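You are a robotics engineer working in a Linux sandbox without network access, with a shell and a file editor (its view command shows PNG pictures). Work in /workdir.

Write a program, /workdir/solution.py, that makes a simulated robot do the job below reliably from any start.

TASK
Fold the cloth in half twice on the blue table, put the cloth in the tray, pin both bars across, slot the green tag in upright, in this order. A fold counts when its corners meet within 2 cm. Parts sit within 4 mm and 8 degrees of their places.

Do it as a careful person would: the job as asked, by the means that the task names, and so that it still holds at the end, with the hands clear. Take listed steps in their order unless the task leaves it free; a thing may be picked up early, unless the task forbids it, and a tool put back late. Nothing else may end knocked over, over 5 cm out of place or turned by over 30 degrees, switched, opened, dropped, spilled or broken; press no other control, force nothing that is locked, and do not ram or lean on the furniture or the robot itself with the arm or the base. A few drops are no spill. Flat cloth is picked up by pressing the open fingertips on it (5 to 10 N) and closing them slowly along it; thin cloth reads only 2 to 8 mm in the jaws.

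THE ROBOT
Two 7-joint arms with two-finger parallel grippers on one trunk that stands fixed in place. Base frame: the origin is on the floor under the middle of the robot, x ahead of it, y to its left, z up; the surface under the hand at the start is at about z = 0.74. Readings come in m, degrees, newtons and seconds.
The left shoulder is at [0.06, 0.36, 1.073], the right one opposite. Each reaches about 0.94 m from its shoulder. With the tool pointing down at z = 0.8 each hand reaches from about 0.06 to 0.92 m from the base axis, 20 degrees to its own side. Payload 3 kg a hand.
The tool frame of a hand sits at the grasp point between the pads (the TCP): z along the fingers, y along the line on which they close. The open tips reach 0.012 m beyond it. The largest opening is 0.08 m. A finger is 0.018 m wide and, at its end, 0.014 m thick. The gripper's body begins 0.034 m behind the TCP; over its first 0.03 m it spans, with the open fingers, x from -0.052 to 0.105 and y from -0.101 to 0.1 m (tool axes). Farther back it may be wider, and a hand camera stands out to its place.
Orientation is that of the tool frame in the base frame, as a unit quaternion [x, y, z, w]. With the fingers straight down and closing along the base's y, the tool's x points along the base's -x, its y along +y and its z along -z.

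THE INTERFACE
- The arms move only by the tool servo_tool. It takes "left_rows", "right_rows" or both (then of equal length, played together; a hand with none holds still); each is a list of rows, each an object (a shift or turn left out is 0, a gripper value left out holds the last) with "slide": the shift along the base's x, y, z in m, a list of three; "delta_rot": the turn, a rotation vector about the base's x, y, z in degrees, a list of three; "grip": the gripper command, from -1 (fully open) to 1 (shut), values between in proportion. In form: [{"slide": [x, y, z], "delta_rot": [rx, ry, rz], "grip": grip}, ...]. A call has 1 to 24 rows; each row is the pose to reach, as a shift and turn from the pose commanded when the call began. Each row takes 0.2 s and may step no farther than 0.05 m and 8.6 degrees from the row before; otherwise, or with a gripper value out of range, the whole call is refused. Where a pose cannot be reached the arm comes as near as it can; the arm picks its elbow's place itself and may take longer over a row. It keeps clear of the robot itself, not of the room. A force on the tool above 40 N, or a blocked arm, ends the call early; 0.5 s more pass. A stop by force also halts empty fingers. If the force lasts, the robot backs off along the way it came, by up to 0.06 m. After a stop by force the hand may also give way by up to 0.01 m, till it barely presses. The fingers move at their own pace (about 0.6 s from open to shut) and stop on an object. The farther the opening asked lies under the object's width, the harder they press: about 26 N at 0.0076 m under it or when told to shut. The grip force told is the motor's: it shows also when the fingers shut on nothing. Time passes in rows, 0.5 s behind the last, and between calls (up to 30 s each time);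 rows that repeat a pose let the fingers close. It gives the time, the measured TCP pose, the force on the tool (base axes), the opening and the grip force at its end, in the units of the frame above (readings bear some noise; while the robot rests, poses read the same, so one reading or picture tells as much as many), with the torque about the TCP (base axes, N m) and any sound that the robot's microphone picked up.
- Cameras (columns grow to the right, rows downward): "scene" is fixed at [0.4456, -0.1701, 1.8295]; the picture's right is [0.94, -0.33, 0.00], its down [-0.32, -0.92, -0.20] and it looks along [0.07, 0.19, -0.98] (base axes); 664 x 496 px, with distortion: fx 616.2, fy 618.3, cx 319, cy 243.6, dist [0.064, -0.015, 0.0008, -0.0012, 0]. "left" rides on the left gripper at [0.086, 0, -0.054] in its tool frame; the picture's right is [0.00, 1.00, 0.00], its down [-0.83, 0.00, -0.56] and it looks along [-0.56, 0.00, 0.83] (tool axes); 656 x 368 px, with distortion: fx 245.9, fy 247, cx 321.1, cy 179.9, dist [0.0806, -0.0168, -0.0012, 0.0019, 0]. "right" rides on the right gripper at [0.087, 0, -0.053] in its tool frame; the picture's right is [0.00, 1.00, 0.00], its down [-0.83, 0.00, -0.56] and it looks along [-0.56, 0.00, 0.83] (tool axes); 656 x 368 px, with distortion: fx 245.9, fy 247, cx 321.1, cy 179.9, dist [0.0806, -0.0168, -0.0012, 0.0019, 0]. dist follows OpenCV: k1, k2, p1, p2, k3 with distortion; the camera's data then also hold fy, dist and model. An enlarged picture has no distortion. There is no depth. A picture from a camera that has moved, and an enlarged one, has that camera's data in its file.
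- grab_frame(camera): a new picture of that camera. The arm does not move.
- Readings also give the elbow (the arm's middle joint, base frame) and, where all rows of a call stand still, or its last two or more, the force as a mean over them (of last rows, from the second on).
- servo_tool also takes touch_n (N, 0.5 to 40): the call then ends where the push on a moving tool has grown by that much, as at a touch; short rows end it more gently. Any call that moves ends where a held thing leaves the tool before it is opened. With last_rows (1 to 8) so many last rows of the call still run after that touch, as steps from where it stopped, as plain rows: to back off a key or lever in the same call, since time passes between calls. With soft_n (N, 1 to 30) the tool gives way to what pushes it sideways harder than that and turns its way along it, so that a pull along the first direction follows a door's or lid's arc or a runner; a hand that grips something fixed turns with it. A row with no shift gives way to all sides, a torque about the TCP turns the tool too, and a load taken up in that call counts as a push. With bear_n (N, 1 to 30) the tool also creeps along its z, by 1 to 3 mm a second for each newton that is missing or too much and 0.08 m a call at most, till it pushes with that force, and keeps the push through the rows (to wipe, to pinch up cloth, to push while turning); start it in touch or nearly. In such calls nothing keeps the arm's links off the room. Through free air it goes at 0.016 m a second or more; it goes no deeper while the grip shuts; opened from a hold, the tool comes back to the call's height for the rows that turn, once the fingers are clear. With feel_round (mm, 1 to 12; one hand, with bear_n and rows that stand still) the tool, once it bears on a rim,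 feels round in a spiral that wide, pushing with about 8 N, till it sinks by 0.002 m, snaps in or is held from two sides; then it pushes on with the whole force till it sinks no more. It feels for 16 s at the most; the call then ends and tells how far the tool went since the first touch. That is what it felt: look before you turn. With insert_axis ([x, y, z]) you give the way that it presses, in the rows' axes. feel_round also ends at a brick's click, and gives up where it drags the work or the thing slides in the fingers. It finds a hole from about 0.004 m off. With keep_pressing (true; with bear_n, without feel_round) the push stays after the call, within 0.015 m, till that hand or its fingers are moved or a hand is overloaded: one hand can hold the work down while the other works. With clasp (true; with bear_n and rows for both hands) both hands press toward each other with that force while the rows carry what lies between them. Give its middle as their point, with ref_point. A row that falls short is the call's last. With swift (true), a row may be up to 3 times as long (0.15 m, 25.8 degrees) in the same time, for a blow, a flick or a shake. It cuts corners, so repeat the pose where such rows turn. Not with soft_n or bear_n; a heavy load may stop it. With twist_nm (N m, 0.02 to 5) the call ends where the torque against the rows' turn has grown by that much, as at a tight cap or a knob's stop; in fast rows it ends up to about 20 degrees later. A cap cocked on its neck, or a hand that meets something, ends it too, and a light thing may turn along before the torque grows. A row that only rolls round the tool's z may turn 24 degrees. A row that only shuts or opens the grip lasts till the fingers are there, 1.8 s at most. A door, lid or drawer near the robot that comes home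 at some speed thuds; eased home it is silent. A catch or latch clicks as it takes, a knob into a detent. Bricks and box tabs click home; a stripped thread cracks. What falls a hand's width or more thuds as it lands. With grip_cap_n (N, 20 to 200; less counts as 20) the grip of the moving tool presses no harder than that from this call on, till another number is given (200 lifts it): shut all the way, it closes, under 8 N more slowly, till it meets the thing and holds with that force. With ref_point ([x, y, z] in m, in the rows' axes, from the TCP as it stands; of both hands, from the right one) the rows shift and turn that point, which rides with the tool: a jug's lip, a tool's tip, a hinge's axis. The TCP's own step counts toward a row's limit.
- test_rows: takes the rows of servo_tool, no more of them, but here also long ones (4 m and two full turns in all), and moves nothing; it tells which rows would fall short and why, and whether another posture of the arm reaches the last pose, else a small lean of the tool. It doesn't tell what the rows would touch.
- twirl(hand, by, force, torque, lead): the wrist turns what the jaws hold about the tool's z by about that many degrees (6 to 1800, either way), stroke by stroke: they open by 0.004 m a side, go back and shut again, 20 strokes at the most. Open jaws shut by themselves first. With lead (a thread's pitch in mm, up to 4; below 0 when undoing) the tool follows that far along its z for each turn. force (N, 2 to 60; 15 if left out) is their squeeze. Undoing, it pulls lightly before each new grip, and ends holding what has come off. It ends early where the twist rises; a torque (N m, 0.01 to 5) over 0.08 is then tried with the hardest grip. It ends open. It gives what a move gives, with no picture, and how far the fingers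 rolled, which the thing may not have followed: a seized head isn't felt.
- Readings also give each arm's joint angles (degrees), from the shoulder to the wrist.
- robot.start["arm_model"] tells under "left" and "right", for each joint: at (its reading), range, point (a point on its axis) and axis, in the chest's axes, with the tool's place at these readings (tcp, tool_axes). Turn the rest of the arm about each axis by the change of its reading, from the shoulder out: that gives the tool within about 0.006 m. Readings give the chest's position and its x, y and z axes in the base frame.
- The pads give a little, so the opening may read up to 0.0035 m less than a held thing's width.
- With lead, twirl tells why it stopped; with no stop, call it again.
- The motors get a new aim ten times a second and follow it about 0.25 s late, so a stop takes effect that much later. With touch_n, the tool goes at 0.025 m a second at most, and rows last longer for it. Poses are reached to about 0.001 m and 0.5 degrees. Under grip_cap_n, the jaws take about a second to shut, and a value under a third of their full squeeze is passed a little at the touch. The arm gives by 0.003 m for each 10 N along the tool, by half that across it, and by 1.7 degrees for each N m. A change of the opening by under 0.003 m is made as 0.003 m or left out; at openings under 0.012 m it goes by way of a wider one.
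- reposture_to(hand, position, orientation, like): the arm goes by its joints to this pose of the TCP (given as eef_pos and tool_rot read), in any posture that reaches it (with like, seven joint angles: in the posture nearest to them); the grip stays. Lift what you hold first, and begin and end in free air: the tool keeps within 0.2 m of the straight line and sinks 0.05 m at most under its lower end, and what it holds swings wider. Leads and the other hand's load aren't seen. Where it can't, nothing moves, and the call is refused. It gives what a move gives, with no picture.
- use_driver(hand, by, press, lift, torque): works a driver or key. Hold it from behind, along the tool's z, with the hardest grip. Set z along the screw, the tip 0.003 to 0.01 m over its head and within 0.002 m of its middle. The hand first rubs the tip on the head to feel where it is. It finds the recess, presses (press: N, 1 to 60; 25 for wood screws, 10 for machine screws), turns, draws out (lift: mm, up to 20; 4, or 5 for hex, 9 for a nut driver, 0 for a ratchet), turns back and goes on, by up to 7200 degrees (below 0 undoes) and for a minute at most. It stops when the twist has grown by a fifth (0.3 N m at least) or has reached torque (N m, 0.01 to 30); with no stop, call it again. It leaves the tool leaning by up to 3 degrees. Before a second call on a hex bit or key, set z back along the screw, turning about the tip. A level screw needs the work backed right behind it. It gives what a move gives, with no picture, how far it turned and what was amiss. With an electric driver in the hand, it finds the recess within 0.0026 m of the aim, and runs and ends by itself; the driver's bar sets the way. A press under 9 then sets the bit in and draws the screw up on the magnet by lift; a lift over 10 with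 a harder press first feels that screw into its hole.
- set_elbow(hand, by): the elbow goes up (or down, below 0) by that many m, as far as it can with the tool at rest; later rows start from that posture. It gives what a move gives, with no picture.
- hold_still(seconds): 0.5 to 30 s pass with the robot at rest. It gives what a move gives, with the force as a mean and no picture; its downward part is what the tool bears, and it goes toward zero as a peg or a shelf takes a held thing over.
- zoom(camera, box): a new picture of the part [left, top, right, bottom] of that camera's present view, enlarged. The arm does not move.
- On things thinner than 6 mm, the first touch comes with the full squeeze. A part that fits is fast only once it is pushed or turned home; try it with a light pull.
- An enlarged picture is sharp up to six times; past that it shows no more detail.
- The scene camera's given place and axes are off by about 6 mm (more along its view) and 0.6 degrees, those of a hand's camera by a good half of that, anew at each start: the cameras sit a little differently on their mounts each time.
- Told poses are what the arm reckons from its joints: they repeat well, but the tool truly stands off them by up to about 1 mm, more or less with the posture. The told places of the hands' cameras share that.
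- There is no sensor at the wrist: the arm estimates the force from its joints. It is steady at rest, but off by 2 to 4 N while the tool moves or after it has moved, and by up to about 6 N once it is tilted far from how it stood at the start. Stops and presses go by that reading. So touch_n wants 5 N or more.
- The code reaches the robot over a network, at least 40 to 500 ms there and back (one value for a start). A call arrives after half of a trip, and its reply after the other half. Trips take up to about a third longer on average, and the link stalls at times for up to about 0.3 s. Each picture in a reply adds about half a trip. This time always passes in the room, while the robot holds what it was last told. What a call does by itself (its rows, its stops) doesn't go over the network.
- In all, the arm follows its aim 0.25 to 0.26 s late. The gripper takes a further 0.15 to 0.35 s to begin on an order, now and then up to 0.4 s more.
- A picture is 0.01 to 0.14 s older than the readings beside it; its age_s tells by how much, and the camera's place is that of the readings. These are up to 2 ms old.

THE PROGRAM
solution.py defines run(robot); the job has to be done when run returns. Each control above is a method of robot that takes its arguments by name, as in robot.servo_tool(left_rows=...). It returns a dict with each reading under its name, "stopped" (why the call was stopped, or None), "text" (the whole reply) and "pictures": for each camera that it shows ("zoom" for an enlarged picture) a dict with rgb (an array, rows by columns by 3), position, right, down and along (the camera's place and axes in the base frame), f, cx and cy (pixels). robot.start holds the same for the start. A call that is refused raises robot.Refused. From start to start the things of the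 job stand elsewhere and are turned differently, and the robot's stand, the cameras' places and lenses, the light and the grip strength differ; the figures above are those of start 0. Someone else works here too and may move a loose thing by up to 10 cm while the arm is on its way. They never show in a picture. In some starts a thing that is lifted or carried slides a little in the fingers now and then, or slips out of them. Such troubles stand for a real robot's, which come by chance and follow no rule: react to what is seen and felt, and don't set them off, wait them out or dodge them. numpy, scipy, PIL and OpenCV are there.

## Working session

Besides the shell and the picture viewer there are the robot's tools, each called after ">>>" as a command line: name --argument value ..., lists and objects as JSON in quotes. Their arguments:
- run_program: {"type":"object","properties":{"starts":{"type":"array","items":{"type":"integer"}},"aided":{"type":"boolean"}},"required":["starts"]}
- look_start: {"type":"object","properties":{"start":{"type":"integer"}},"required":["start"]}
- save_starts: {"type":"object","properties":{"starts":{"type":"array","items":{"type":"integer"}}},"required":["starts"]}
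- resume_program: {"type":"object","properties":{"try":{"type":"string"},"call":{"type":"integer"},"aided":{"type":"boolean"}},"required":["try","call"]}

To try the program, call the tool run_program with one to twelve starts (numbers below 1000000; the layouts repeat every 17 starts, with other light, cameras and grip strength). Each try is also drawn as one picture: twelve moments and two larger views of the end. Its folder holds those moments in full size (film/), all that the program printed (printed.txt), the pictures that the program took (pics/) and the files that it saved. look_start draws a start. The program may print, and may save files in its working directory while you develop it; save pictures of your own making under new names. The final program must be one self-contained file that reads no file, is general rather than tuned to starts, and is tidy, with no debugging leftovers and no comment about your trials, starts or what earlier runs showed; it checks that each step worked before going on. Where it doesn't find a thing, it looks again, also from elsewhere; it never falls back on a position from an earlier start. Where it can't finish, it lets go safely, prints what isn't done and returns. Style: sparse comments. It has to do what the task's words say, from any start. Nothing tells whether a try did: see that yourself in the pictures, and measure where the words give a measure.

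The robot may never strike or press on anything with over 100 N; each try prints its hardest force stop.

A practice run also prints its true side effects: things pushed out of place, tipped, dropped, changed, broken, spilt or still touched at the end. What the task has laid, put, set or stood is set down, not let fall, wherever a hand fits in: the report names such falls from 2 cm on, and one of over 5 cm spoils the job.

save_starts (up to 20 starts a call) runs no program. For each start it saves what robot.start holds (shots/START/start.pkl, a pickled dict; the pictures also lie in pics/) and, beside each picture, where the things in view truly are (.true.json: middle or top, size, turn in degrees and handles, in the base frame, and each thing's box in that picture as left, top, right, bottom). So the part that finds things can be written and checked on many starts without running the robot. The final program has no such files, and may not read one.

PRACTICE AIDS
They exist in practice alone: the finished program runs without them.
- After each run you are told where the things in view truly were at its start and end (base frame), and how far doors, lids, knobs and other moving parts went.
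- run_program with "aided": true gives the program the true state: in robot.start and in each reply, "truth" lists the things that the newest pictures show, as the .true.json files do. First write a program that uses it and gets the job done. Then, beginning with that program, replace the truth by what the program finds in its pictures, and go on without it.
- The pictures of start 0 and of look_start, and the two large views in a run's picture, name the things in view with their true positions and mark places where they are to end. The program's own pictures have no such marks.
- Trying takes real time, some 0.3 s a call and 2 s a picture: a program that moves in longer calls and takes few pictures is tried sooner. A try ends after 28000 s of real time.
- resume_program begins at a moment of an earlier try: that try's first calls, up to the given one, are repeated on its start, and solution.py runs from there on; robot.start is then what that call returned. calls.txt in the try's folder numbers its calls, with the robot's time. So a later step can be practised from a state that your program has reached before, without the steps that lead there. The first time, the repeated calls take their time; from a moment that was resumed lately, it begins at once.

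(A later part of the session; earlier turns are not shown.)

View /workdir/view/a.png

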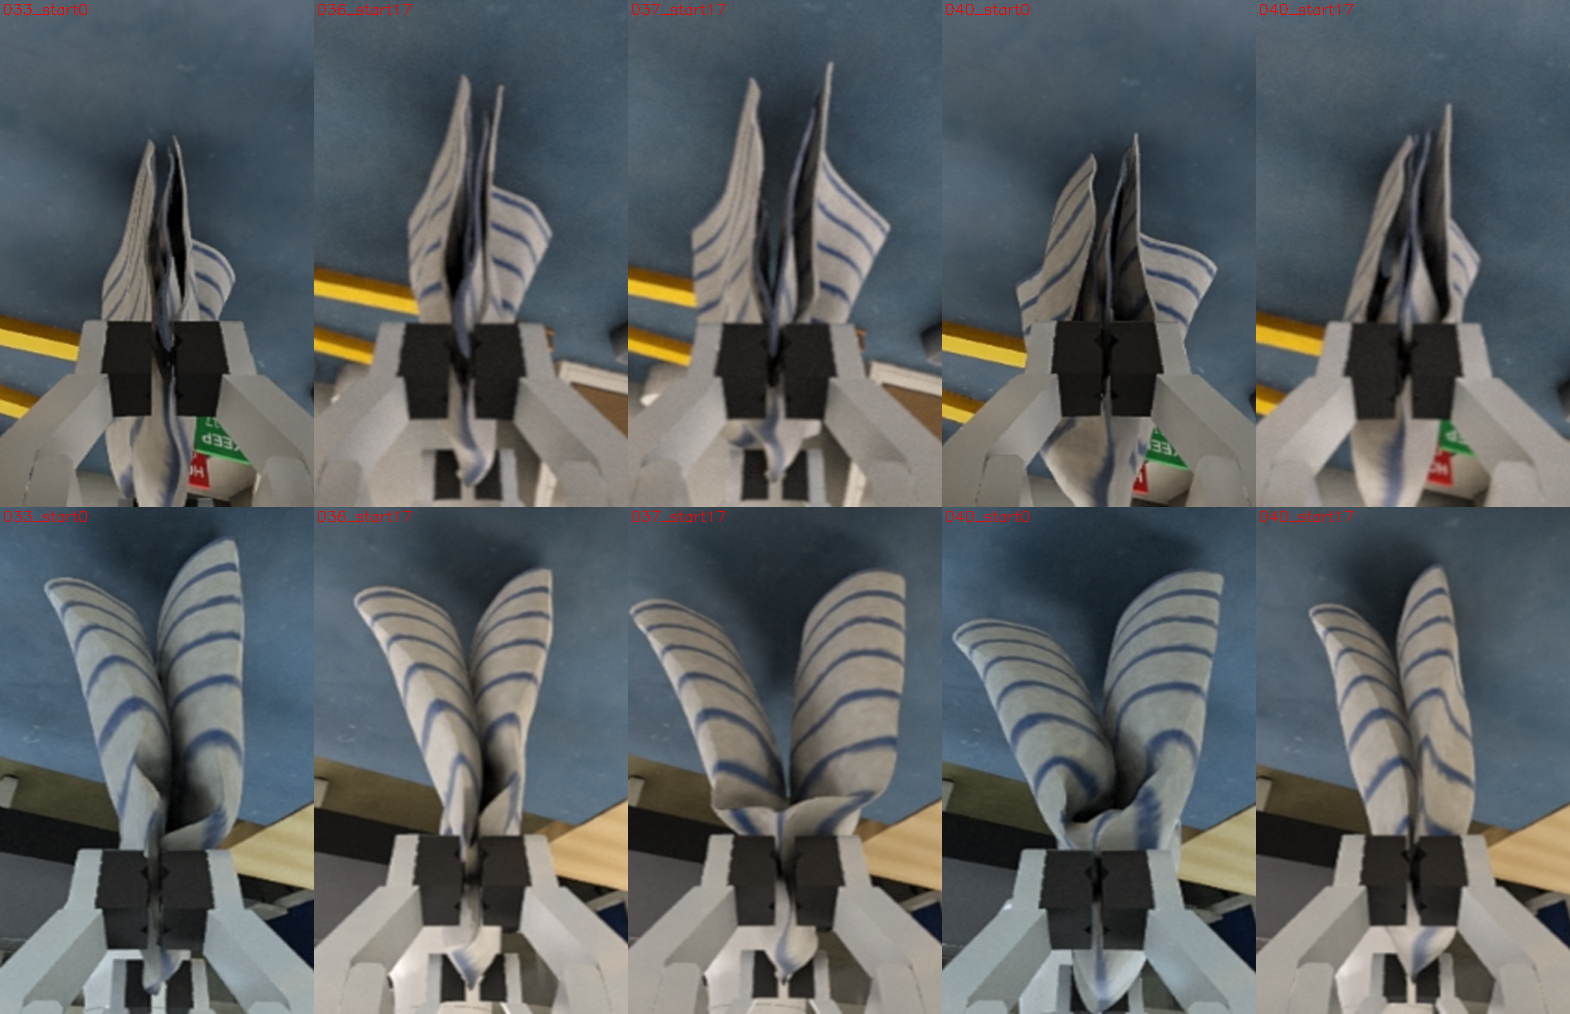

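```bash
cd /workdir; ls; ls runs | tail -5; cat dev/lib.py; cat dev/c.py
```

```text
dev
geo.py
last.sh
mk.sh
mont.py
pics
res.sh
runs
shots
solution.py
start0
view
037_start17
038_start0
039_start0
040_start0
040_start17
import numpy as np, cv2, pickle, time
from scipy.spatial.transform import Rotation as R, Slerp
np.set_printoptions(precision=4,suppress=True,linewidth=160)
DOWN = R.from_quat([0,1,0,0])
def rx(a): return R.from_euler('x',a,degrees=True)
def ry(a): return R.from_euler('y',a,degrees=True)
def rz(a): return R.from_euler('z',a,degrees=True)
def ori(yaw=0, pitch=0, roll=0):
    return rz(yaw)*ry(pitch)*rx(roll)*DOWN
def G(w): return float(np.clip(1-2*w/0.08,-1,1))
def V(*a): return np.array(a,float)
class Bot:
    def __init__(s, robot):
        s.r=robot; s.last=robot.start; s.n=0
        s.cmd={h:(s.pos(h),s.rot(h)) for h in('left','right')}
    def pos(s,h): return np.array(s.last[h+'_eef_pos'])
    def rot(s,h): return R.from_quat(s.last[h+'_tool_rot'])
    def force(s,h): return np.array(s.last[h+'_wrist_force'])
    def width(s,h): return s.last[h+'_grip_width']
    def sync(s,h): s.cmd[h]=(s.pos(h),s.rot(h))
    def state(s,h): return f"{h[0]} p={s.pos(h)} c={s.cmd[h][0]} F={s.force(h)} w={s.width(h)} gf={s.last[h+'_grip_force']}"
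    def play(s,paths,**kw):
        n=len(next(iter(paths.values())))
        for a in range(0,n,24):
            args={}
            for h,path in paths.items():
                p0,q0=s.cmd[h]; rows=[]
                for p,q,g in path[a:a+24]:
                    row=dict(slide=[float(v) for v in p-p0],delta_rot=[float(v) for v in (q*q0.inv()).as_rotvec(degrees=True)])
                    if g is not None: row['grip']=g
                    rows.append(row)
                args[h+'_rows']=rows
            s.last=s.r.servo_tool(**args,**kw)
            for h,path in paths.items():
                s.cmd[h]=path[a:a+24][-1][:2]
                if s.last['stopped'] or 'bear_n' in kw or 'out of reach' in s.last['text']: s.sync(h)
            print(f"t={s.last['time_s']}",' | '.join(s.state(h) for h in paths),(s.last['stopped'] or '')[:90])
            extra=[l for l in s.last['text'].split('\n') if not l.startswith(('time_s','left_','right_','chest','left joints','right joints','stopped'))]
            if extra: print('   >>',extra)
            if s.last['stopped']: break
        return s.last
    def move(s,step=0.045,turn=8,grip=None,n=1,hold=0,left=None,right=None,**kw):
        tg={h:t for h,t in(('left',left),('right',right)) if t is not None}
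        for h,(p,q) in tg.items():
            p0,q0=s.cmd[h]
            if q is None: q=q0
            n=max(n,int(np.ceil(np.linalg.norm(p-p0)/step)),int(np.ceil(np.degrees((q*q0.inv()).magnitude())/turn)))
        paths={}
        for h,(p,q) in tg.items():
            p0,q0=s.cmd[h]
            if q is None: q=q0
            w=(q*q0.inv()).as_rotvec()
            paths[h]=[(p0+(np.array(p)-p0)*t,R.from_rotvec(w*t)*q0,grip) for t in list(np.arange(1,n+1)/n)+[1]*hold]
        return s.play(paths,**kw)
    def go(s,h,p,q=None,**kw): return s.move(**{h:(np.array(p,float),q)},**kw)
    def grips(s,hs,gs,**kw):
        return s.play({h:[(*s.cmd[h],g) for g in gs] for h in hs},**kw)
    def snap(s,cam,name=None,box=None):
        r=s.r.zoom(camera=cam,box=[int(b) for b in box]) if box is not None else s.r.grab_frame(camera=cam)
        pic=r['pictures']['zoom' if box is not None else cam]
        s.truth=r.get('truth'); s.n+=1
        if name:
            cv2.imwrite(f'{s.n:02d}_{name}.png',pic['rgb'][:,:,::-1]); pickle.dump(dict(pic,truth=s.truth),open(f'{s.n:02d}_{name}.pkl','wb'))
            c=s.thing('cloth')
            if c: print(name,'cloth',c['own_corners'],'top',c['top_z'],'open',c['lies_open'],'ctr',c['centre'])
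        return pic
    def thing(s,name):
        for t in getattr(s,'truth',None) or s.last.get('truth') or []:
            if t['name']==name: return t
    def scene(s,name,c,half=0.25):
        cam=s.r.start['pictures']['scene'] if 'scene' in s.r.start.get('pictures',{}) else s.__dict__.setdefault('sc',None) or s.snap('scene')
        s.sc=cam
        q=(np.array(c)-cam['position'])@np.array([cam['right'],cam['down'],cam['along']]).T
        u,v=cam['cx']+cam['f']*q[0]/q[2],cam['cy']+cam['f']*q[1]/q[2]; r=cam['f']*half/q[2]
        return s.snap('scene',name,[max(0,u-r*1.2),max(0,v-r*.9),min(664,u+r*1.2),min(496,v+r*.9)])
    def pinch(s,h,w0,force=7,rows=10):
        s.go(h,s.cmd[h][0]-V(0,0,0.03),step=0.004,touch_n=5)
        s.grips([h],[G(w0)]*3+[G(w0*(1-(i+1)/rows)) for i in range(rows)]+[1]*3,bear_n=force)
def unit(v): return v/np.linalg.norm(v)
Z=V(0,0,1)
def corners(b):
    c=np.array(b.thing('cloth')['own_corners']); c[:,2]=0.74
    m=c.mean(0); out={}
    for p in c: out[('n' if p[0]<m[0] else 'f')+('l' if p[1]>m[1] else 'r')]=p
    return out
_LOG=open('log.txt','w')
def print(*a):
    _LOG.write(' '.join(str(x) for x in a)+'\n'); _LOG.flush()
def pinch(b,T,w0=0.04,force=5,n=8):
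    b.move(**{h:(p+Z*0.08,q) for h,(p,q) in T.items()},grip=G(w0))
    b.move(**{h:(p+Z*0.026,q) for h,(p,q) in T.items()},step=0.02)
    for h in T: b.go(h,b.cmd[h][0]-V(0,0,0.018),step=0.002,touch_n=5)
    b.play({h:[(b.cmd[h][0],b.cmd[h][1],G(w0))]*3+[(b.cmd[h][0],b.cmd[h][1],G(w0*max(0,1-(i+1)/n))) for i in range(n+2)] for h in T},bear_n=force)
def drape(b,hs,d,run,zend,N=20):
    S={h:b.cmd[h] for h in hs}
    b.play({h:[(p+d*run*t+Z*(zend-p[2])*t**1.3,q,1) for t in np.arange(1,N+1)/N] for h,(p,q) in S.items()})
def gaps(b):
    c=np.array(b.thing('cloth')['own_corners'])
    print('GAPS',[f'{i}{j}:{np.linalg.norm(c[i]-c[j])*1000:.0f}' for i in range(4) for j in range(i)])
def park(b): b.move(left=(V(0.45,0.5,1.0),ori()),right=(V(0.45,-0.55,1.0),ori()))
def popq():
    import fcntl
    f=open('/workdir/dev/queue.txt','r+'); fcntl.flock(f,fcntl.LOCK_EX)
    L=f.read().strip().split('\n'); f.seek(0); f.truncate(); f.write('\n'.join(L[1:])+'\n'); f.close()
    P=eval('dict('+L[0]+')'); print('PARAMS',P); return P
def rel(b,name,o,cam="left",save=True):
    pic=b.snap(cam,None); cv2.imwrite(f"{b.n:02d}_{name}.png",pic["rgb"][:,:,::-1])
    c=b.thing('cloth')
    if c is None: print('REL',name,'unseen'); return
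    k=np.array(c['own_corners']); g=max(np.linalg.norm(k[i]-k[j]) for i in range(4) for j in range(i))
    print('REL',name,((k-o)*1000).round().astype(int).tolist(),'top',c['top_z'],'maxgap %.0f'%(g*1000))
H=('left','right'); EX=V(1,0,0); EY=V(0,1,0)
def ease(b,T,speed=0.03,turn=5,hold=0,grip=None,**kw):
    n=2
    for h,(p,q) in T.items():
        p0,q0=b.cmd[h]; q=q0 if q is None else q
        n=max(n,int(np.ceil(1.57*np.linalg.norm(p-p0)/speed)),int(np.ceil(1.57*np.degrees((q*q0.inv()).magnitude())/turn)))
    ts=list(0.5-0.5*np.cos(np.pi*np.arange(1,n+1)/n))+[1]*hold; paths={}
    for h,(p,q) in T.items():
        p0,q0=b.cmd[h]; q=q0 if q is None else q; w=(q*q0.inv()).as_rotvec()
        paths[h]=[(p0+(p-p0)*t,R.from_rotvec(w*t)*q0,grip) for t in ts]
    return b.play(paths,**kw)
def shift(b,d,hs=H,**kw): b.move(**{h:(b.cmd[h][0]+d,None) for h in hs},**kw)
def bars(b): return sorted([t for t in b.truth if t['name']=='keeper bar'],key=lambda t:t['centre'][0])
def dirv(a): return V(np.cos(np.radians(a)),np.sin(np.radians(a)),0)
def ang(v): return float(np.degrees(np.arctan2(v[1],v[0])))
def flat(p,z=0.74): return V(p[0],p[1],z)
def K(b,cam='scene'):
    b.snap(cam); return np.array(b.thing('cloth')['own_corners'])
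def score(b,name,u,d,cam='scene'):
    k=K(b,cam); c=b.thing('cloth'); g=max(np.linalg.norm(k[i]-k[j]) for i in range(4) for j in range(i))
    A=(k-k.mean(0))@np.array([u,-d,Z]).T*1000; o=(k.mean(0)-b.cmd['right'][0])@np.array([u,-d,Z]).T*1000
    print('REL',name,A.round().astype(int).tolist(),'splay %.1f delta %.1f'%tuple(((A[0]+A[3]-A[1]-A[2])/2)[[0,2 if 'hang' in name else 1]]),'from tcp',o.round(),'top',c['top_z'],'ctr',c['centre'],'GAP %.0f'%(g*1000))
def pairs(name,k,o): print('REL',name,((k-o)*1000).round().astype(int).tolist(),'L',((k[0]-k[3])*1000).round(),'R',((k[1]-k[2])*1000).round())
def carry(b,mid,yaw,**kw):
    m=(b.cmd['left'][0]+b.cmd['right'][0])/2; r=rz(yaw-ang(b.cmd['left'][0]-b.cmd['right'][0])+90)
    ease(b,{h:(mid+r.apply(b.cmd[h][0]-m),r*b.cmd[h][1]) for h in H},**kw)

def origin(b): return flat([t for t in b.truth if t['name']=='tray' and 'top' in t][0]['top'],0)-V(0.545,0.215,0)
def first(b,g,O):
    k=K(b); c=k*V(1,1,0)+Z*0.74
    L=(c[0]+c[3])/2; Rr=(c[1]+c[2])/2; ey=unit(L-Rr); yaw=ang(ey)-90
    T={'left':(L-ey*0.03,ori(yaw-90,5)),'right':(Rr+ey*0.03,ori(yaw+90,5))}
    b.move(**{h:(p+Z*0.15,q) for h,(p,q) in T.items()},grip=G(0.04))
    b.move(**{h:(p+Z*0.022,q) for h,(p,q) in T.items()},step=0.03)
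    for h in T: b.go(h,b.cmd[h][0]-V(0,0,0.014),step=0.002,touch_n=5)
    b.play({h:[(*b.cmd[h],G(0.04))]*3+[(*b.cmd[h],G(0.04*max(0,1-(i+1)/8))) for i in range(10)] for h in T},bear_n=5,grip_cap_n=40)
    shift(b,Z*0.13,step=0.012)
    u=dirv(30); swing(b,O+V(0.515,-0.135,0.88)-u*0.095,30-yaw,speed=0.02,turn=3)
    drape(b,H,u,0.15,0.76)
    b.grips(H,[G(0.04)]*2); shift(b,Z*0.1,step=0.025); J(b)
    k=K(b,'left'); pairs('fold1',rz(-30).apply(k-k.mean(0)),0); return k
def shot(b,cam,name,box=None):
    pic=b.snap(cam,None,box); cv2.imwrite(f'{b.n:02d}_{name}.png',pic['rgb'][:,:,::-1]); pickle.dump(dict(pic,truth=b.truth),open(f'{b.n:02d}_{name}.pkl','wb'))
    c=b.thing('cloth'); return np.array(c['own_corners']) if c else None
def trows(b,way):
    args={}
    for h in H:
        p0,q0=b.cmd[h]
        args[h+'_rows']=[dict(slide=[float(v) for v in w[h][0]-p0],delta_rot=[float(v) for v in (w[h][1]*q0.inv()).as_rotvec(degrees=True)]) for w in way]
    return b.r.test_rows(**args)['text']
def pair(m,yaw,s,pl,pr,z):
    u=dirv(yaw); return {'left':(flat(m+u*s/2,z),ori(yaw-180,pl)),'right':(flat(m-u*s/2,z),ori(yaw,pr))}
def J(b): print('JOINTS',b.last['left_joint angles'],b.last['right_joint angles'])
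def repost(b,h,p,yaw,pitch=0):
    sg=1 if h=='left' else -1; az=-sg*ang(p-V(0.06,0.36*sg,0))
    like=[az,10,0,115,0,55,az+sg*yaw]
    b.last=b.r.reposture_to(hand=h,position=[float(v) for v in p],orientation=[float(v) for v in ori(yaw,pitch).as_quat()],like=like)
    b.cmd[h]=(p,ori(yaw,pitch)); J(b)
def press2(b,T,w0,F,n=10,cap=40,z=0.764):
    b.move(**{h:(flat(p,0.81),q) for h,(p,q) in T.items()},grip=G(w0))
    b.move(**{h:(flat(p,z if h=='right' else z+0.002),q) for h,(p,q) in T.items()},step=0.02)
    for h in T: b.go(h,b.cmd[h][0]-V(0,0,0.018),step=0.002,touch_n=5)
    b.play({h:[(*b.cmd[h],G(w0))]*3+[(*b.cmd[h],G(w0*max(0,1-(i+1)/n))) for i in range(n+2)] for h in T},bear_n=F,grip_cap_n=cap)
def rep(b,name,u,d,cam='right',box=None):
    k=shot(b,cam,name,box)
    if k is None: k=K(b,'scene')
    g=max(np.linalg.norm(k[i]-k[j]) for i in range(4) for j in range(i))
    A=(k-k.mean(0))@np.array([u,-d,Z]).T*1000; L=A[:,1] if 'hang' not in name else -A[:,2]
    print('REL',name,A.round().astype(int).tolist(),'splay %.0f delta %.0f e %.0f'%((A[0]+A[3]-A[1]-A[2])[0]/2,(L[0]+L[3]-L[1]-L[2])/2,(L[2]+L[3]-L[0]-L[1])/2),'ctr',(k.mean(0)*1000).round(),'top',b.thing('cloth')['top_z'],'w',b.width('left'),b.width('right'),'GAP %.0f'%(g*1000))
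def rigid(b,m,r,m2): return {h:(m2+r.apply(b.cmd[h][0]-m),r*b.cmd[h][1]) for h in H}
def swing(b,m2,yaw,speed=0.025,turn=5,hold=2):
    m=(b.cmd['left'][0]+b.cmd['right'][0])/2; n=max(3,int(1.57*max(np.linalg.norm(m2-m)/speed,abs(yaw)/turn))+1)
    ts=list(0.5-0.5*np.cos(np.pi*np.arange(1,n+1)/n))+[1]*hold; W=[rigid(b,m,rz(yaw*t),m+(m2-m)*t) for t in ts]
    b.play({h:[(*w[h],None) for w in W] for h in H})
```

```bash
cd /workdir; cat dev/e18.py; cat dev/e21.py; cat mk.sh res.sh last.sh; cat geo.py
```

```text
def rep1(b,name,u,cam='scene',hang=False):
    k=K(b,cam) if cam=='scene' else shot(b,cam,name); A=np.array([u if not hang else Z,np.cross(Z,u)]).T*1000
    print('REL',name,'L',((k[0]-k[3])@A).round(),'R',((k[1]-k[2])@A).round(),'top',b.thing('cloth')['top_z'],'w',b.width('left'),b.width('right')); return k
def rep4(b,name,u,d,cam='right',hang=False):
    k=shot(b,cam,name) if cam!='scene' else None
    if k is None: k=K(b,'scene')
    g=max(np.linalg.norm(k[i]-k[j]) for i in range(4) for j in range(i))
    A=(k-k.mean(0))@np.array([u,-d,Z]).T*1000; L=A[:,1] if not hang else -A[:,2]; C=A[:,0]
    f=lambda v,s: float(np.dot(v,s))/2
    print('REL',name,'splay %.0f a %.0f t %.0f | delta %.0f e %.0f s %.0f'%(f(C,[1,-1,-1,1]),f(C,[1,1,-1,-1]),f(C,[1,-1,1,-1]),f(L,[1,-1,-1,1]),f(L,[-1,-1,1,1]),f(L,[1,-1,1,-1])),'ctr',(k.mean(0)*1000).round(),'top',b.thing('cloth')['top_z'],'w',b.width('left'),b.width('right'),'GAP %.0f'%(g*1000))
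    return k
def first(b,g,O):
    k=K(b); c=k*V(1,1,0)+Z*0.74; w0=g('w1',0.04); n=g('n1',8)
    L=(c[0]+c[3])/2; Rr=(c[1]+c[2])/2; ey=unit(L-Rr); yaw=ang(ey)-90; ex=dirv(yaw); i=g('in1',0.03)
    T={'left':(L-ey*i+ex*g('oL',0),ori(yaw-90,5)),'right':(Rr+ey*i+ex*g('oR',0),ori(yaw+90,5))}
    b.move(**{h:(p+Z*0.15,q) for h,(p,q) in T.items()},grip=G(w0))
    b.move(**{h:(p+Z*0.022,q) for h,(p,q) in T.items()},step=0.03)
    for h in T: b.go(h,b.cmd[h][0]-V(0,0,0.014),step=0.002,touch_n=5)
    b.play({h:[(*b.cmd[h],G(w0))]*3+[(*b.cmd[h],G(w0*max(0,1-(i+1)/n))) for i in range(n+2)] for h in T},bear_n=5,grip_cap_n=40)
    shift(b,Z*(0.15-w0/2),step=0.012)
    u=dirv(30); swing(b,O+V(0.515,-0.135,0.90-w0/2)-u*0.095,30-yaw,speed=0.02,turn=3)
    rep1(b,'hang1',u,'scene',True)
    drape(b,H,u,0.17-w0/2,0.76)

    b.grips(H,[G(0.04)]*2); shift(b,Z*0.1,step=0.025)
    return rep1(b,'fold1',u,'scene')
def second(b,g,O):
    k=K(b,'right'); m=flat(k.mean(0)); v=unit(flat(k[0]+k[3]-k[1]-k[2],0)); u=V(v[1],-v[0],0); yaw=ang(u); m=m+v*g('dy',0)
    T={'right':(m+u*g('r',0.002),ori(yaw,g('pr',0))),'left':(m+u*g('l',0.108),ori(yaw-180,g('pl',-12)))}
    press2(b,T,g('w0',0.05),g('F',8),cap=g('cap',40))
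    shift(b,Z*0.18,step=0.012,hold=2)
    rep4(b,'hang',u,-v,hang=True); shot(b,'left','hang')
    swing(b,O+V(0.65,-0.12,0.935),90-yaw)
    drape(b,H,-EX,0.19,0.762,22)
    rep4(b,'end',EY,-EX,'scene')
    shift(b,-EX*0.03,step=0.006)
    b.grips(H,[G(0.035)]*2,grip_cap_n=200); shift(b,Z*0.06,step=0.02)
    rep4(b,'free',EY,-EX)
def run(robot):
    b=Bot(robot); P=popq(); g=P.get; O=V(0,0,0)
    if g('full'):
        park(b); b.snap('scene'); O=origin(b)
        k=first(b,g,O); m=flat(k.mean(0),0.88); u=dirv(30)
        b.move(left=(m+u*0.2+EY*0.05,ori(-150,-12)),right=(m-u*0.02,ori(30)))
        shot(b,'right','over')
    second(b,g,O)
def comb(b,g,k):
    v=unit(flat(k[0]+k[3]-k[1]-k[2],0)); u=V(v[1],-v[0],0); yaw=ang(u); m=flat(k.mean(0))+u*g('cu',0.06); cv=g('cv',0.13)
    T={'left':(m+v*cv,ori(yaw-90,0)),'right':(m-v*cv,ori(yaw+90,0))}
    b.move(**{h:(flat(p,0.765),q) for h,(p,q) in T.items()},grip=G(g('cw',0.02)),step=0.03)
    for h in T: b.go(h,b.cmd[h][0]-V(0,0,0.016),step=0.002,touch_n=5)
    D={'left':u*g('dL',0.010)+v*g('dv',0),'right':u*g('dR',0.010)+v*g('dv',0)}
    b.play({h:[(b.cmd[h][0]+D[h]*min(1,max(0,(i-1)/5)),b.cmd[h][1],None) for i in range(9)] for h in T},bear_n=g('cF',4))
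    rep1(b,'combed',u)
    shift(b,Z*0.1,step=0.02)
    return rep1(b,'comb',u,'left')
def second(b,g,O):
    k=K(b,'right'); m=flat(k[[2,3]].mean(0)); v=unit(flat(k[0]+k[3]-k[1]-k[2],0)); u=V(v[1],-v[0],0); yaw=ang(u); m=m+v*(g('dy',0)+(k.mean(0)-m)@v)
    T={'right':(m+u*g('r',-0.008),ori(yaw,g('pr',0))),'left':(m+u*g('l',0.106),ori(yaw-180,g('pl',-12)))}
    press2(b,T,g('w0',0.05),g('F',8),cap=g('cap',40))
    shot(b,'right','pinch',[200,140,456,320])
    shift(b,Z*0.18,step=0.012,hold=2)
    rep4(b,'hang',u,-v,hang=True); shot(b,'left','hang')
    swing(b,O+V(0.65,-0.12,0.935),90-yaw)
    drape(b,H,-EX,0.19,0.762,22)
    shift(b,-EX*0.03,step=0.006)
    rep4(b,'end',EY,-EX,'scene')
    b.grips(H,[G(0.035)]*2,grip_cap_n=200); shift(b,Z*0.06,step=0.02)
    rep4(b,'free',EY,-EX)
def run(robot):
    b=Bot(robot); P=popq(); g=P.get; O=V(0,0,0)
    if g('full'):
        park(b); b.snap('scene'); O=origin(b)
        k=first(b,g,O)
        if g('comb'): k=comb(b,g,k)
        m=flat(k.mean(0),0.88); u=dirv(30)
        b.move(left=(m+u*0.2+EY*0.05,ori(-150,-12)),right=(m+u*0.02,ori(30)))
        shot(b,'right','over')
    second(b,g,O)
#!/bin/bash
cd /workdir; cat dev/lib.py "$@" > solution.py
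#!/bin/bash
for d in $(ls -d /workdir/runs/* | tail -${1:-1}); do echo $d; grep -E "${2:-PARAMS|REL|real}" $d/log.txt | cut -c1-220; done
#!/bin/bash
# usage: last.sh cols [glob] [run]
d=$(ls -d /workdir/runs/${3}* | tail -1); echo $d; cd $d
python3 /workdir/mont.py /workdir/view/a.png ${1:-3} ${2:-[0-9]*.png}
import numpy as np, cv2, pickle, json
def load(p):
    if p.endswith('.pkl'): return pickle.load(open(p,'rb'))
    d=json.load(open(p[:-4]+'.json')); d={k:(np.array(v) if isinstance(v,list) else v) for k,v in d.items()}
    d['rgb']=cv2.imread(p)[:,:,::-1].copy(); return d
def axes(c): return np.array([c['right'],c['down'],c['along']],float)
def project(c,P):
    q=(np.asarray(P,float)-c['position'])@axes(c).T
    x,y=q[...,0]/q[...,2],q[...,1]/q[...,2]
    if c.get('dist') is not None:
        k1,k2,p1,p2,k3=c['dist']; r=x*x+y*y; g=1+r*(k1+r*(k2+r*k3))
        x,y=x*g+2*p1*x*y+p2*(r+2*x*x), y*g+p1*(r+2*y*y)+2*p2*x*y
    return np.stack([c['cx']+c['f']*x,c['cy']+c.get('fy',c['f'])*y],-1)
def ray(c,uv):
    uv=np.asarray(uv,float)
    K=np.array([[c['f'],0,c['cx']],[0,c.get('fy',c['f']),c['cy']],[0,0,1]])
    d=np.array(c.get('dist',[0]*5),float)
    n=cv2.undistortPointsIter(uv.reshape(-1,1,2),K,d,None,None,(3,50,1e-9)).reshape(uv.shape)
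    return np.concatenate([n,np.ones(n.shape[:-1]+(1,))],-1)@axes(c)
def unproject(c,uv,z):
    d=ray(c,uv); return c['position']+d*((z-c['position'][2])/d[...,2])[...,None]
def top(c,x0,x1,y0,y1,z,res,grid=0.01):
    xs=np.arange(x1,x0,-res); ys=np.arange(y1,y0,-res)
    X,Y=np.meshgrid(xs,ys,indexing='ij')
    uv=project(c,np.stack([X,Y,np.full_like(X,z)],-1)).astype(np.float32)
    im=cv2.remap(np.ascontiguousarray(c['rgb'][:,:,::-1]),uv[...,0],uv[...,1],cv2.INTER_CUBIC)
    if grid:
        for x in np.arange(np.ceil(x0/grid)*grid,x1,grid):
            r=int(round((x1-x)/res)); cv2.line(im,(0,r),(12,r),(0,0,255),1); cv2.putText(im,f'{x:.2f}',(12,r+4),0,0.35,(0,0,255))
            for y in np.arange(np.ceil(y0/grid)*grid,y1,grid):
                cv2.circle(im,(int(round((y1-y)/res)),r),1,(0,0,255),-1)
        for y in np.arange(np.ceil(y0/grid)*grid,y1,grid):
            r=int(round((y1-y)/res)); cv2.putText(im,f'{y:.2f}',(r-12,12),0,0.35,(0,0,255))
    return im
def tri(obs):
    A=np.zeros((3,3));b=np.zeros(3)
    for c,uv in obs:
        d=ray(c,uv);d/=np.linalg.norm(d);M=np.eye(3)-np.outer(d,d);A+=M;b+=M@c['position']
    return np.linalg.solve(A,b)
```

View /workdir/start0/pics/000_scene.png

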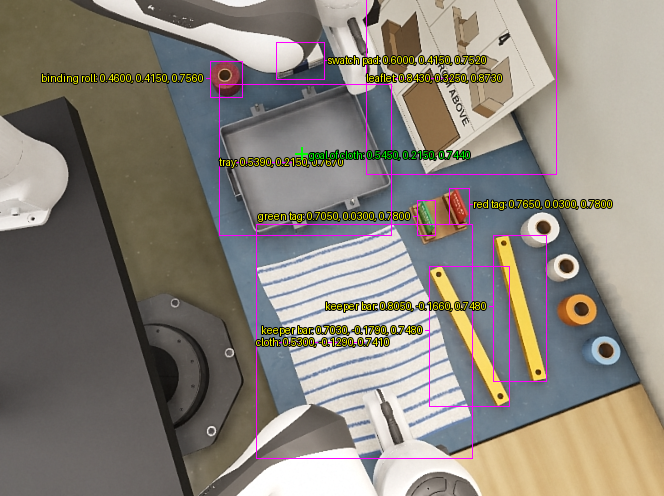

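```bash
cd /workdir; cat shots/0/pics/000_scene.true.json | head -c 5000; ls runs/040_start17; cat runs/040_start17/printed.txt | head; cat runs/040_start17/log.txt | grep -E "REL|PARAMS"
```

```text
{"time_s": 0.0, "things": [{"name": "cloth", "centre": [0.53, -0.129, 0.741], "corners": [[0.395, 0.058, 0.741], [0.396, -0.302, 0.742], [0.656, -0.311, 0.741], [0.655, 0.049, 0.741]], "top_z": 0.743, "own_corners": [[0.395, 0.058, 0.741], [0.396, -0.302, 0.742], [0.656, -0.311, 0.741], [0.655, 0.049, 0.741]], "lies_open": 1.0, "box": [256, 224, 472, 458]}, {"name": "blue table", "top": [0.649, 0.315, 0.74], "size": [1.31, 0.578], "yaw": -90.0}, {"name": "tray", "top": [0.545, 0.215, 0.744], "size": [0.204, 0.254], "yaw": -90.0}, {"name": "keeper bar", "centre": [0.703, -0.179, 0.748], "size": [0.25, 0.022, 0.016], "yaw": -86.0, "tilt": 0, "foot_top_z": [0.74, 0.756], "box": [429, 266, 509, 406]}, {"name": "keeper bar", "centre": [0.805, -0.166, 0.748], "size": [0.25, 0.022, 0.016], "yaw": -99.0, "tilt": 0, "foot_top_z": [0.74, 0.756], "box": [493, 235, 546, 381]}, {"name": "green tag", "centre": [0.705, 0.03, 0.78], "size": [0.05, 0.004, 0.07], "yaw": -90.0, "tilt": 0, "foot_top_z": [0.745, 0.815], "box": [417, 200, 435, 235]}, {"name": "tray", "centre": [0.539, 0.215, 0.767], "size": [0.244, 0.272, 0.055], "yaw": -90.0, "tilt": 0, "foot_top_z": [0.74, 0.795], "box": [219, 84, 391, 235]}, {"name": "leaflet", "centre": [0.843, 0.325, 0.873], "size": [0.42, 0.193, 0.265], "yaw": -90.0, "tilt": 0, "foot_top_z": [0.74, 1.005], "box": [366, -19, 556, 174]}, {"name": "swatch pad", "centre": [0.6, 0.415, 0.752], "size": [0.093, 0.053, 0.025], "yaw": -180.0, "tilt": 0, "foot_top_z": [0.74, 0.765], "box": [276, 42, 324, 79]}, {"name": "binding roll", "centre": [0.46, 0.415, 0.756],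 "size": [0.054, 0.054, 0.032], "yaw": 90.0, "tilt": 0, "foot_top_z": [0.74, 0.772], "box": [210, 61, 242, 97]}, {"name": "red tag", "centre": [0.765, 0.03, 0.78], "size": [0.05, 0.004, 0.07], "yaw": -90.0, "tilt": 0, "foot_top_z": [0.745, 0.815], "box": [449, 188, 469, 224]}, {"name": "brown mailer right inner wall", "centre": [0.52, 0.514, 0.741], "handles": [[0.52, 0.493, 0.741]], "moves": "turns", "axis": [-1.0, 0.0, 0.0], "pivot": [0.52, 0.542, 0.741], "now": 0.0, "shut_open": [90.0, 0.0]}, {"name": "brown mailer right wall top", "centre": [0.52, 0.545, 0.741], "moves": "turns", "axis": [-1.0, 0.0, 0.0], "pivot": [0.52, 0.549, 0.741], "now": 0.0, "shut_open": [90.0, 0.0]}, {"name": "brown mailer right back ear", "centre": [0.612, 0.582, 0.741], "handles": [[0.608, 0.558, 0.741]], "moves": "turns", "axis": [-1.0, 0.0, 0.0], "pivot": [0.614, 0.61, 0.741], "now": 0.0, "shut_open": [90.0, 0.0]}, {"name": "brown mailer right outer wall", "centre": [0.52, 0.578, 0.741], "moves": "turns", "axis": [-1.0, 0.0, 0.0], "pivot": [0.52, 0.607, 0.741], "now": 0.0, "shut_open": [90.0, 0.0]}]}06_comb.pkl
06_comb.png
07_over.pkl
07_over.png
09_pinch.pkl
09_pinch.png
10_hang.pkl
10_hang.png
11_hang.pkl
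11_hang.png
13_free.pkl
13_free.png
calls.txt
film
film.png
log.txt
pics
printed.txt
solution.py
PARAMS {'full': 1, 'comb': 1, 'r': -0.005, 'l': 0.112}
REL hang1 L [-2. 14.] R [-1. 11.] top 0.881 w 0.0023 0.0023
REL fold1 L [-10.   8.] R [-1.  8.] top 0.755 w 0.0403 0.0403
REL combed L [-10.   9.] R [-3.  7.] top 0.755 w 0.0203 0.0203
REL comb L [-10.   8.] R [-2.  8.] top 0.755 w 0.0203 0.0203
REL hang splay -12 a -9 t -6 | delta 1 e 7 s 6 ctr [ 467. -148.  756.] top 0.933 w 0.0026 0.0032 GAP 27
REL end splay -13 a -11 t -7 | delta -15 e 2 s -1 ctr [ 583. -178.  743.] top 0.768 w 0.0026 0.0026 GAP 29
REL free splay -15 a -10 t -8 | delta -18 e 0 s -2 ctr [ 592. -174.  742.] top 0.771 w 0.0348 0.0348 GAP 31
```

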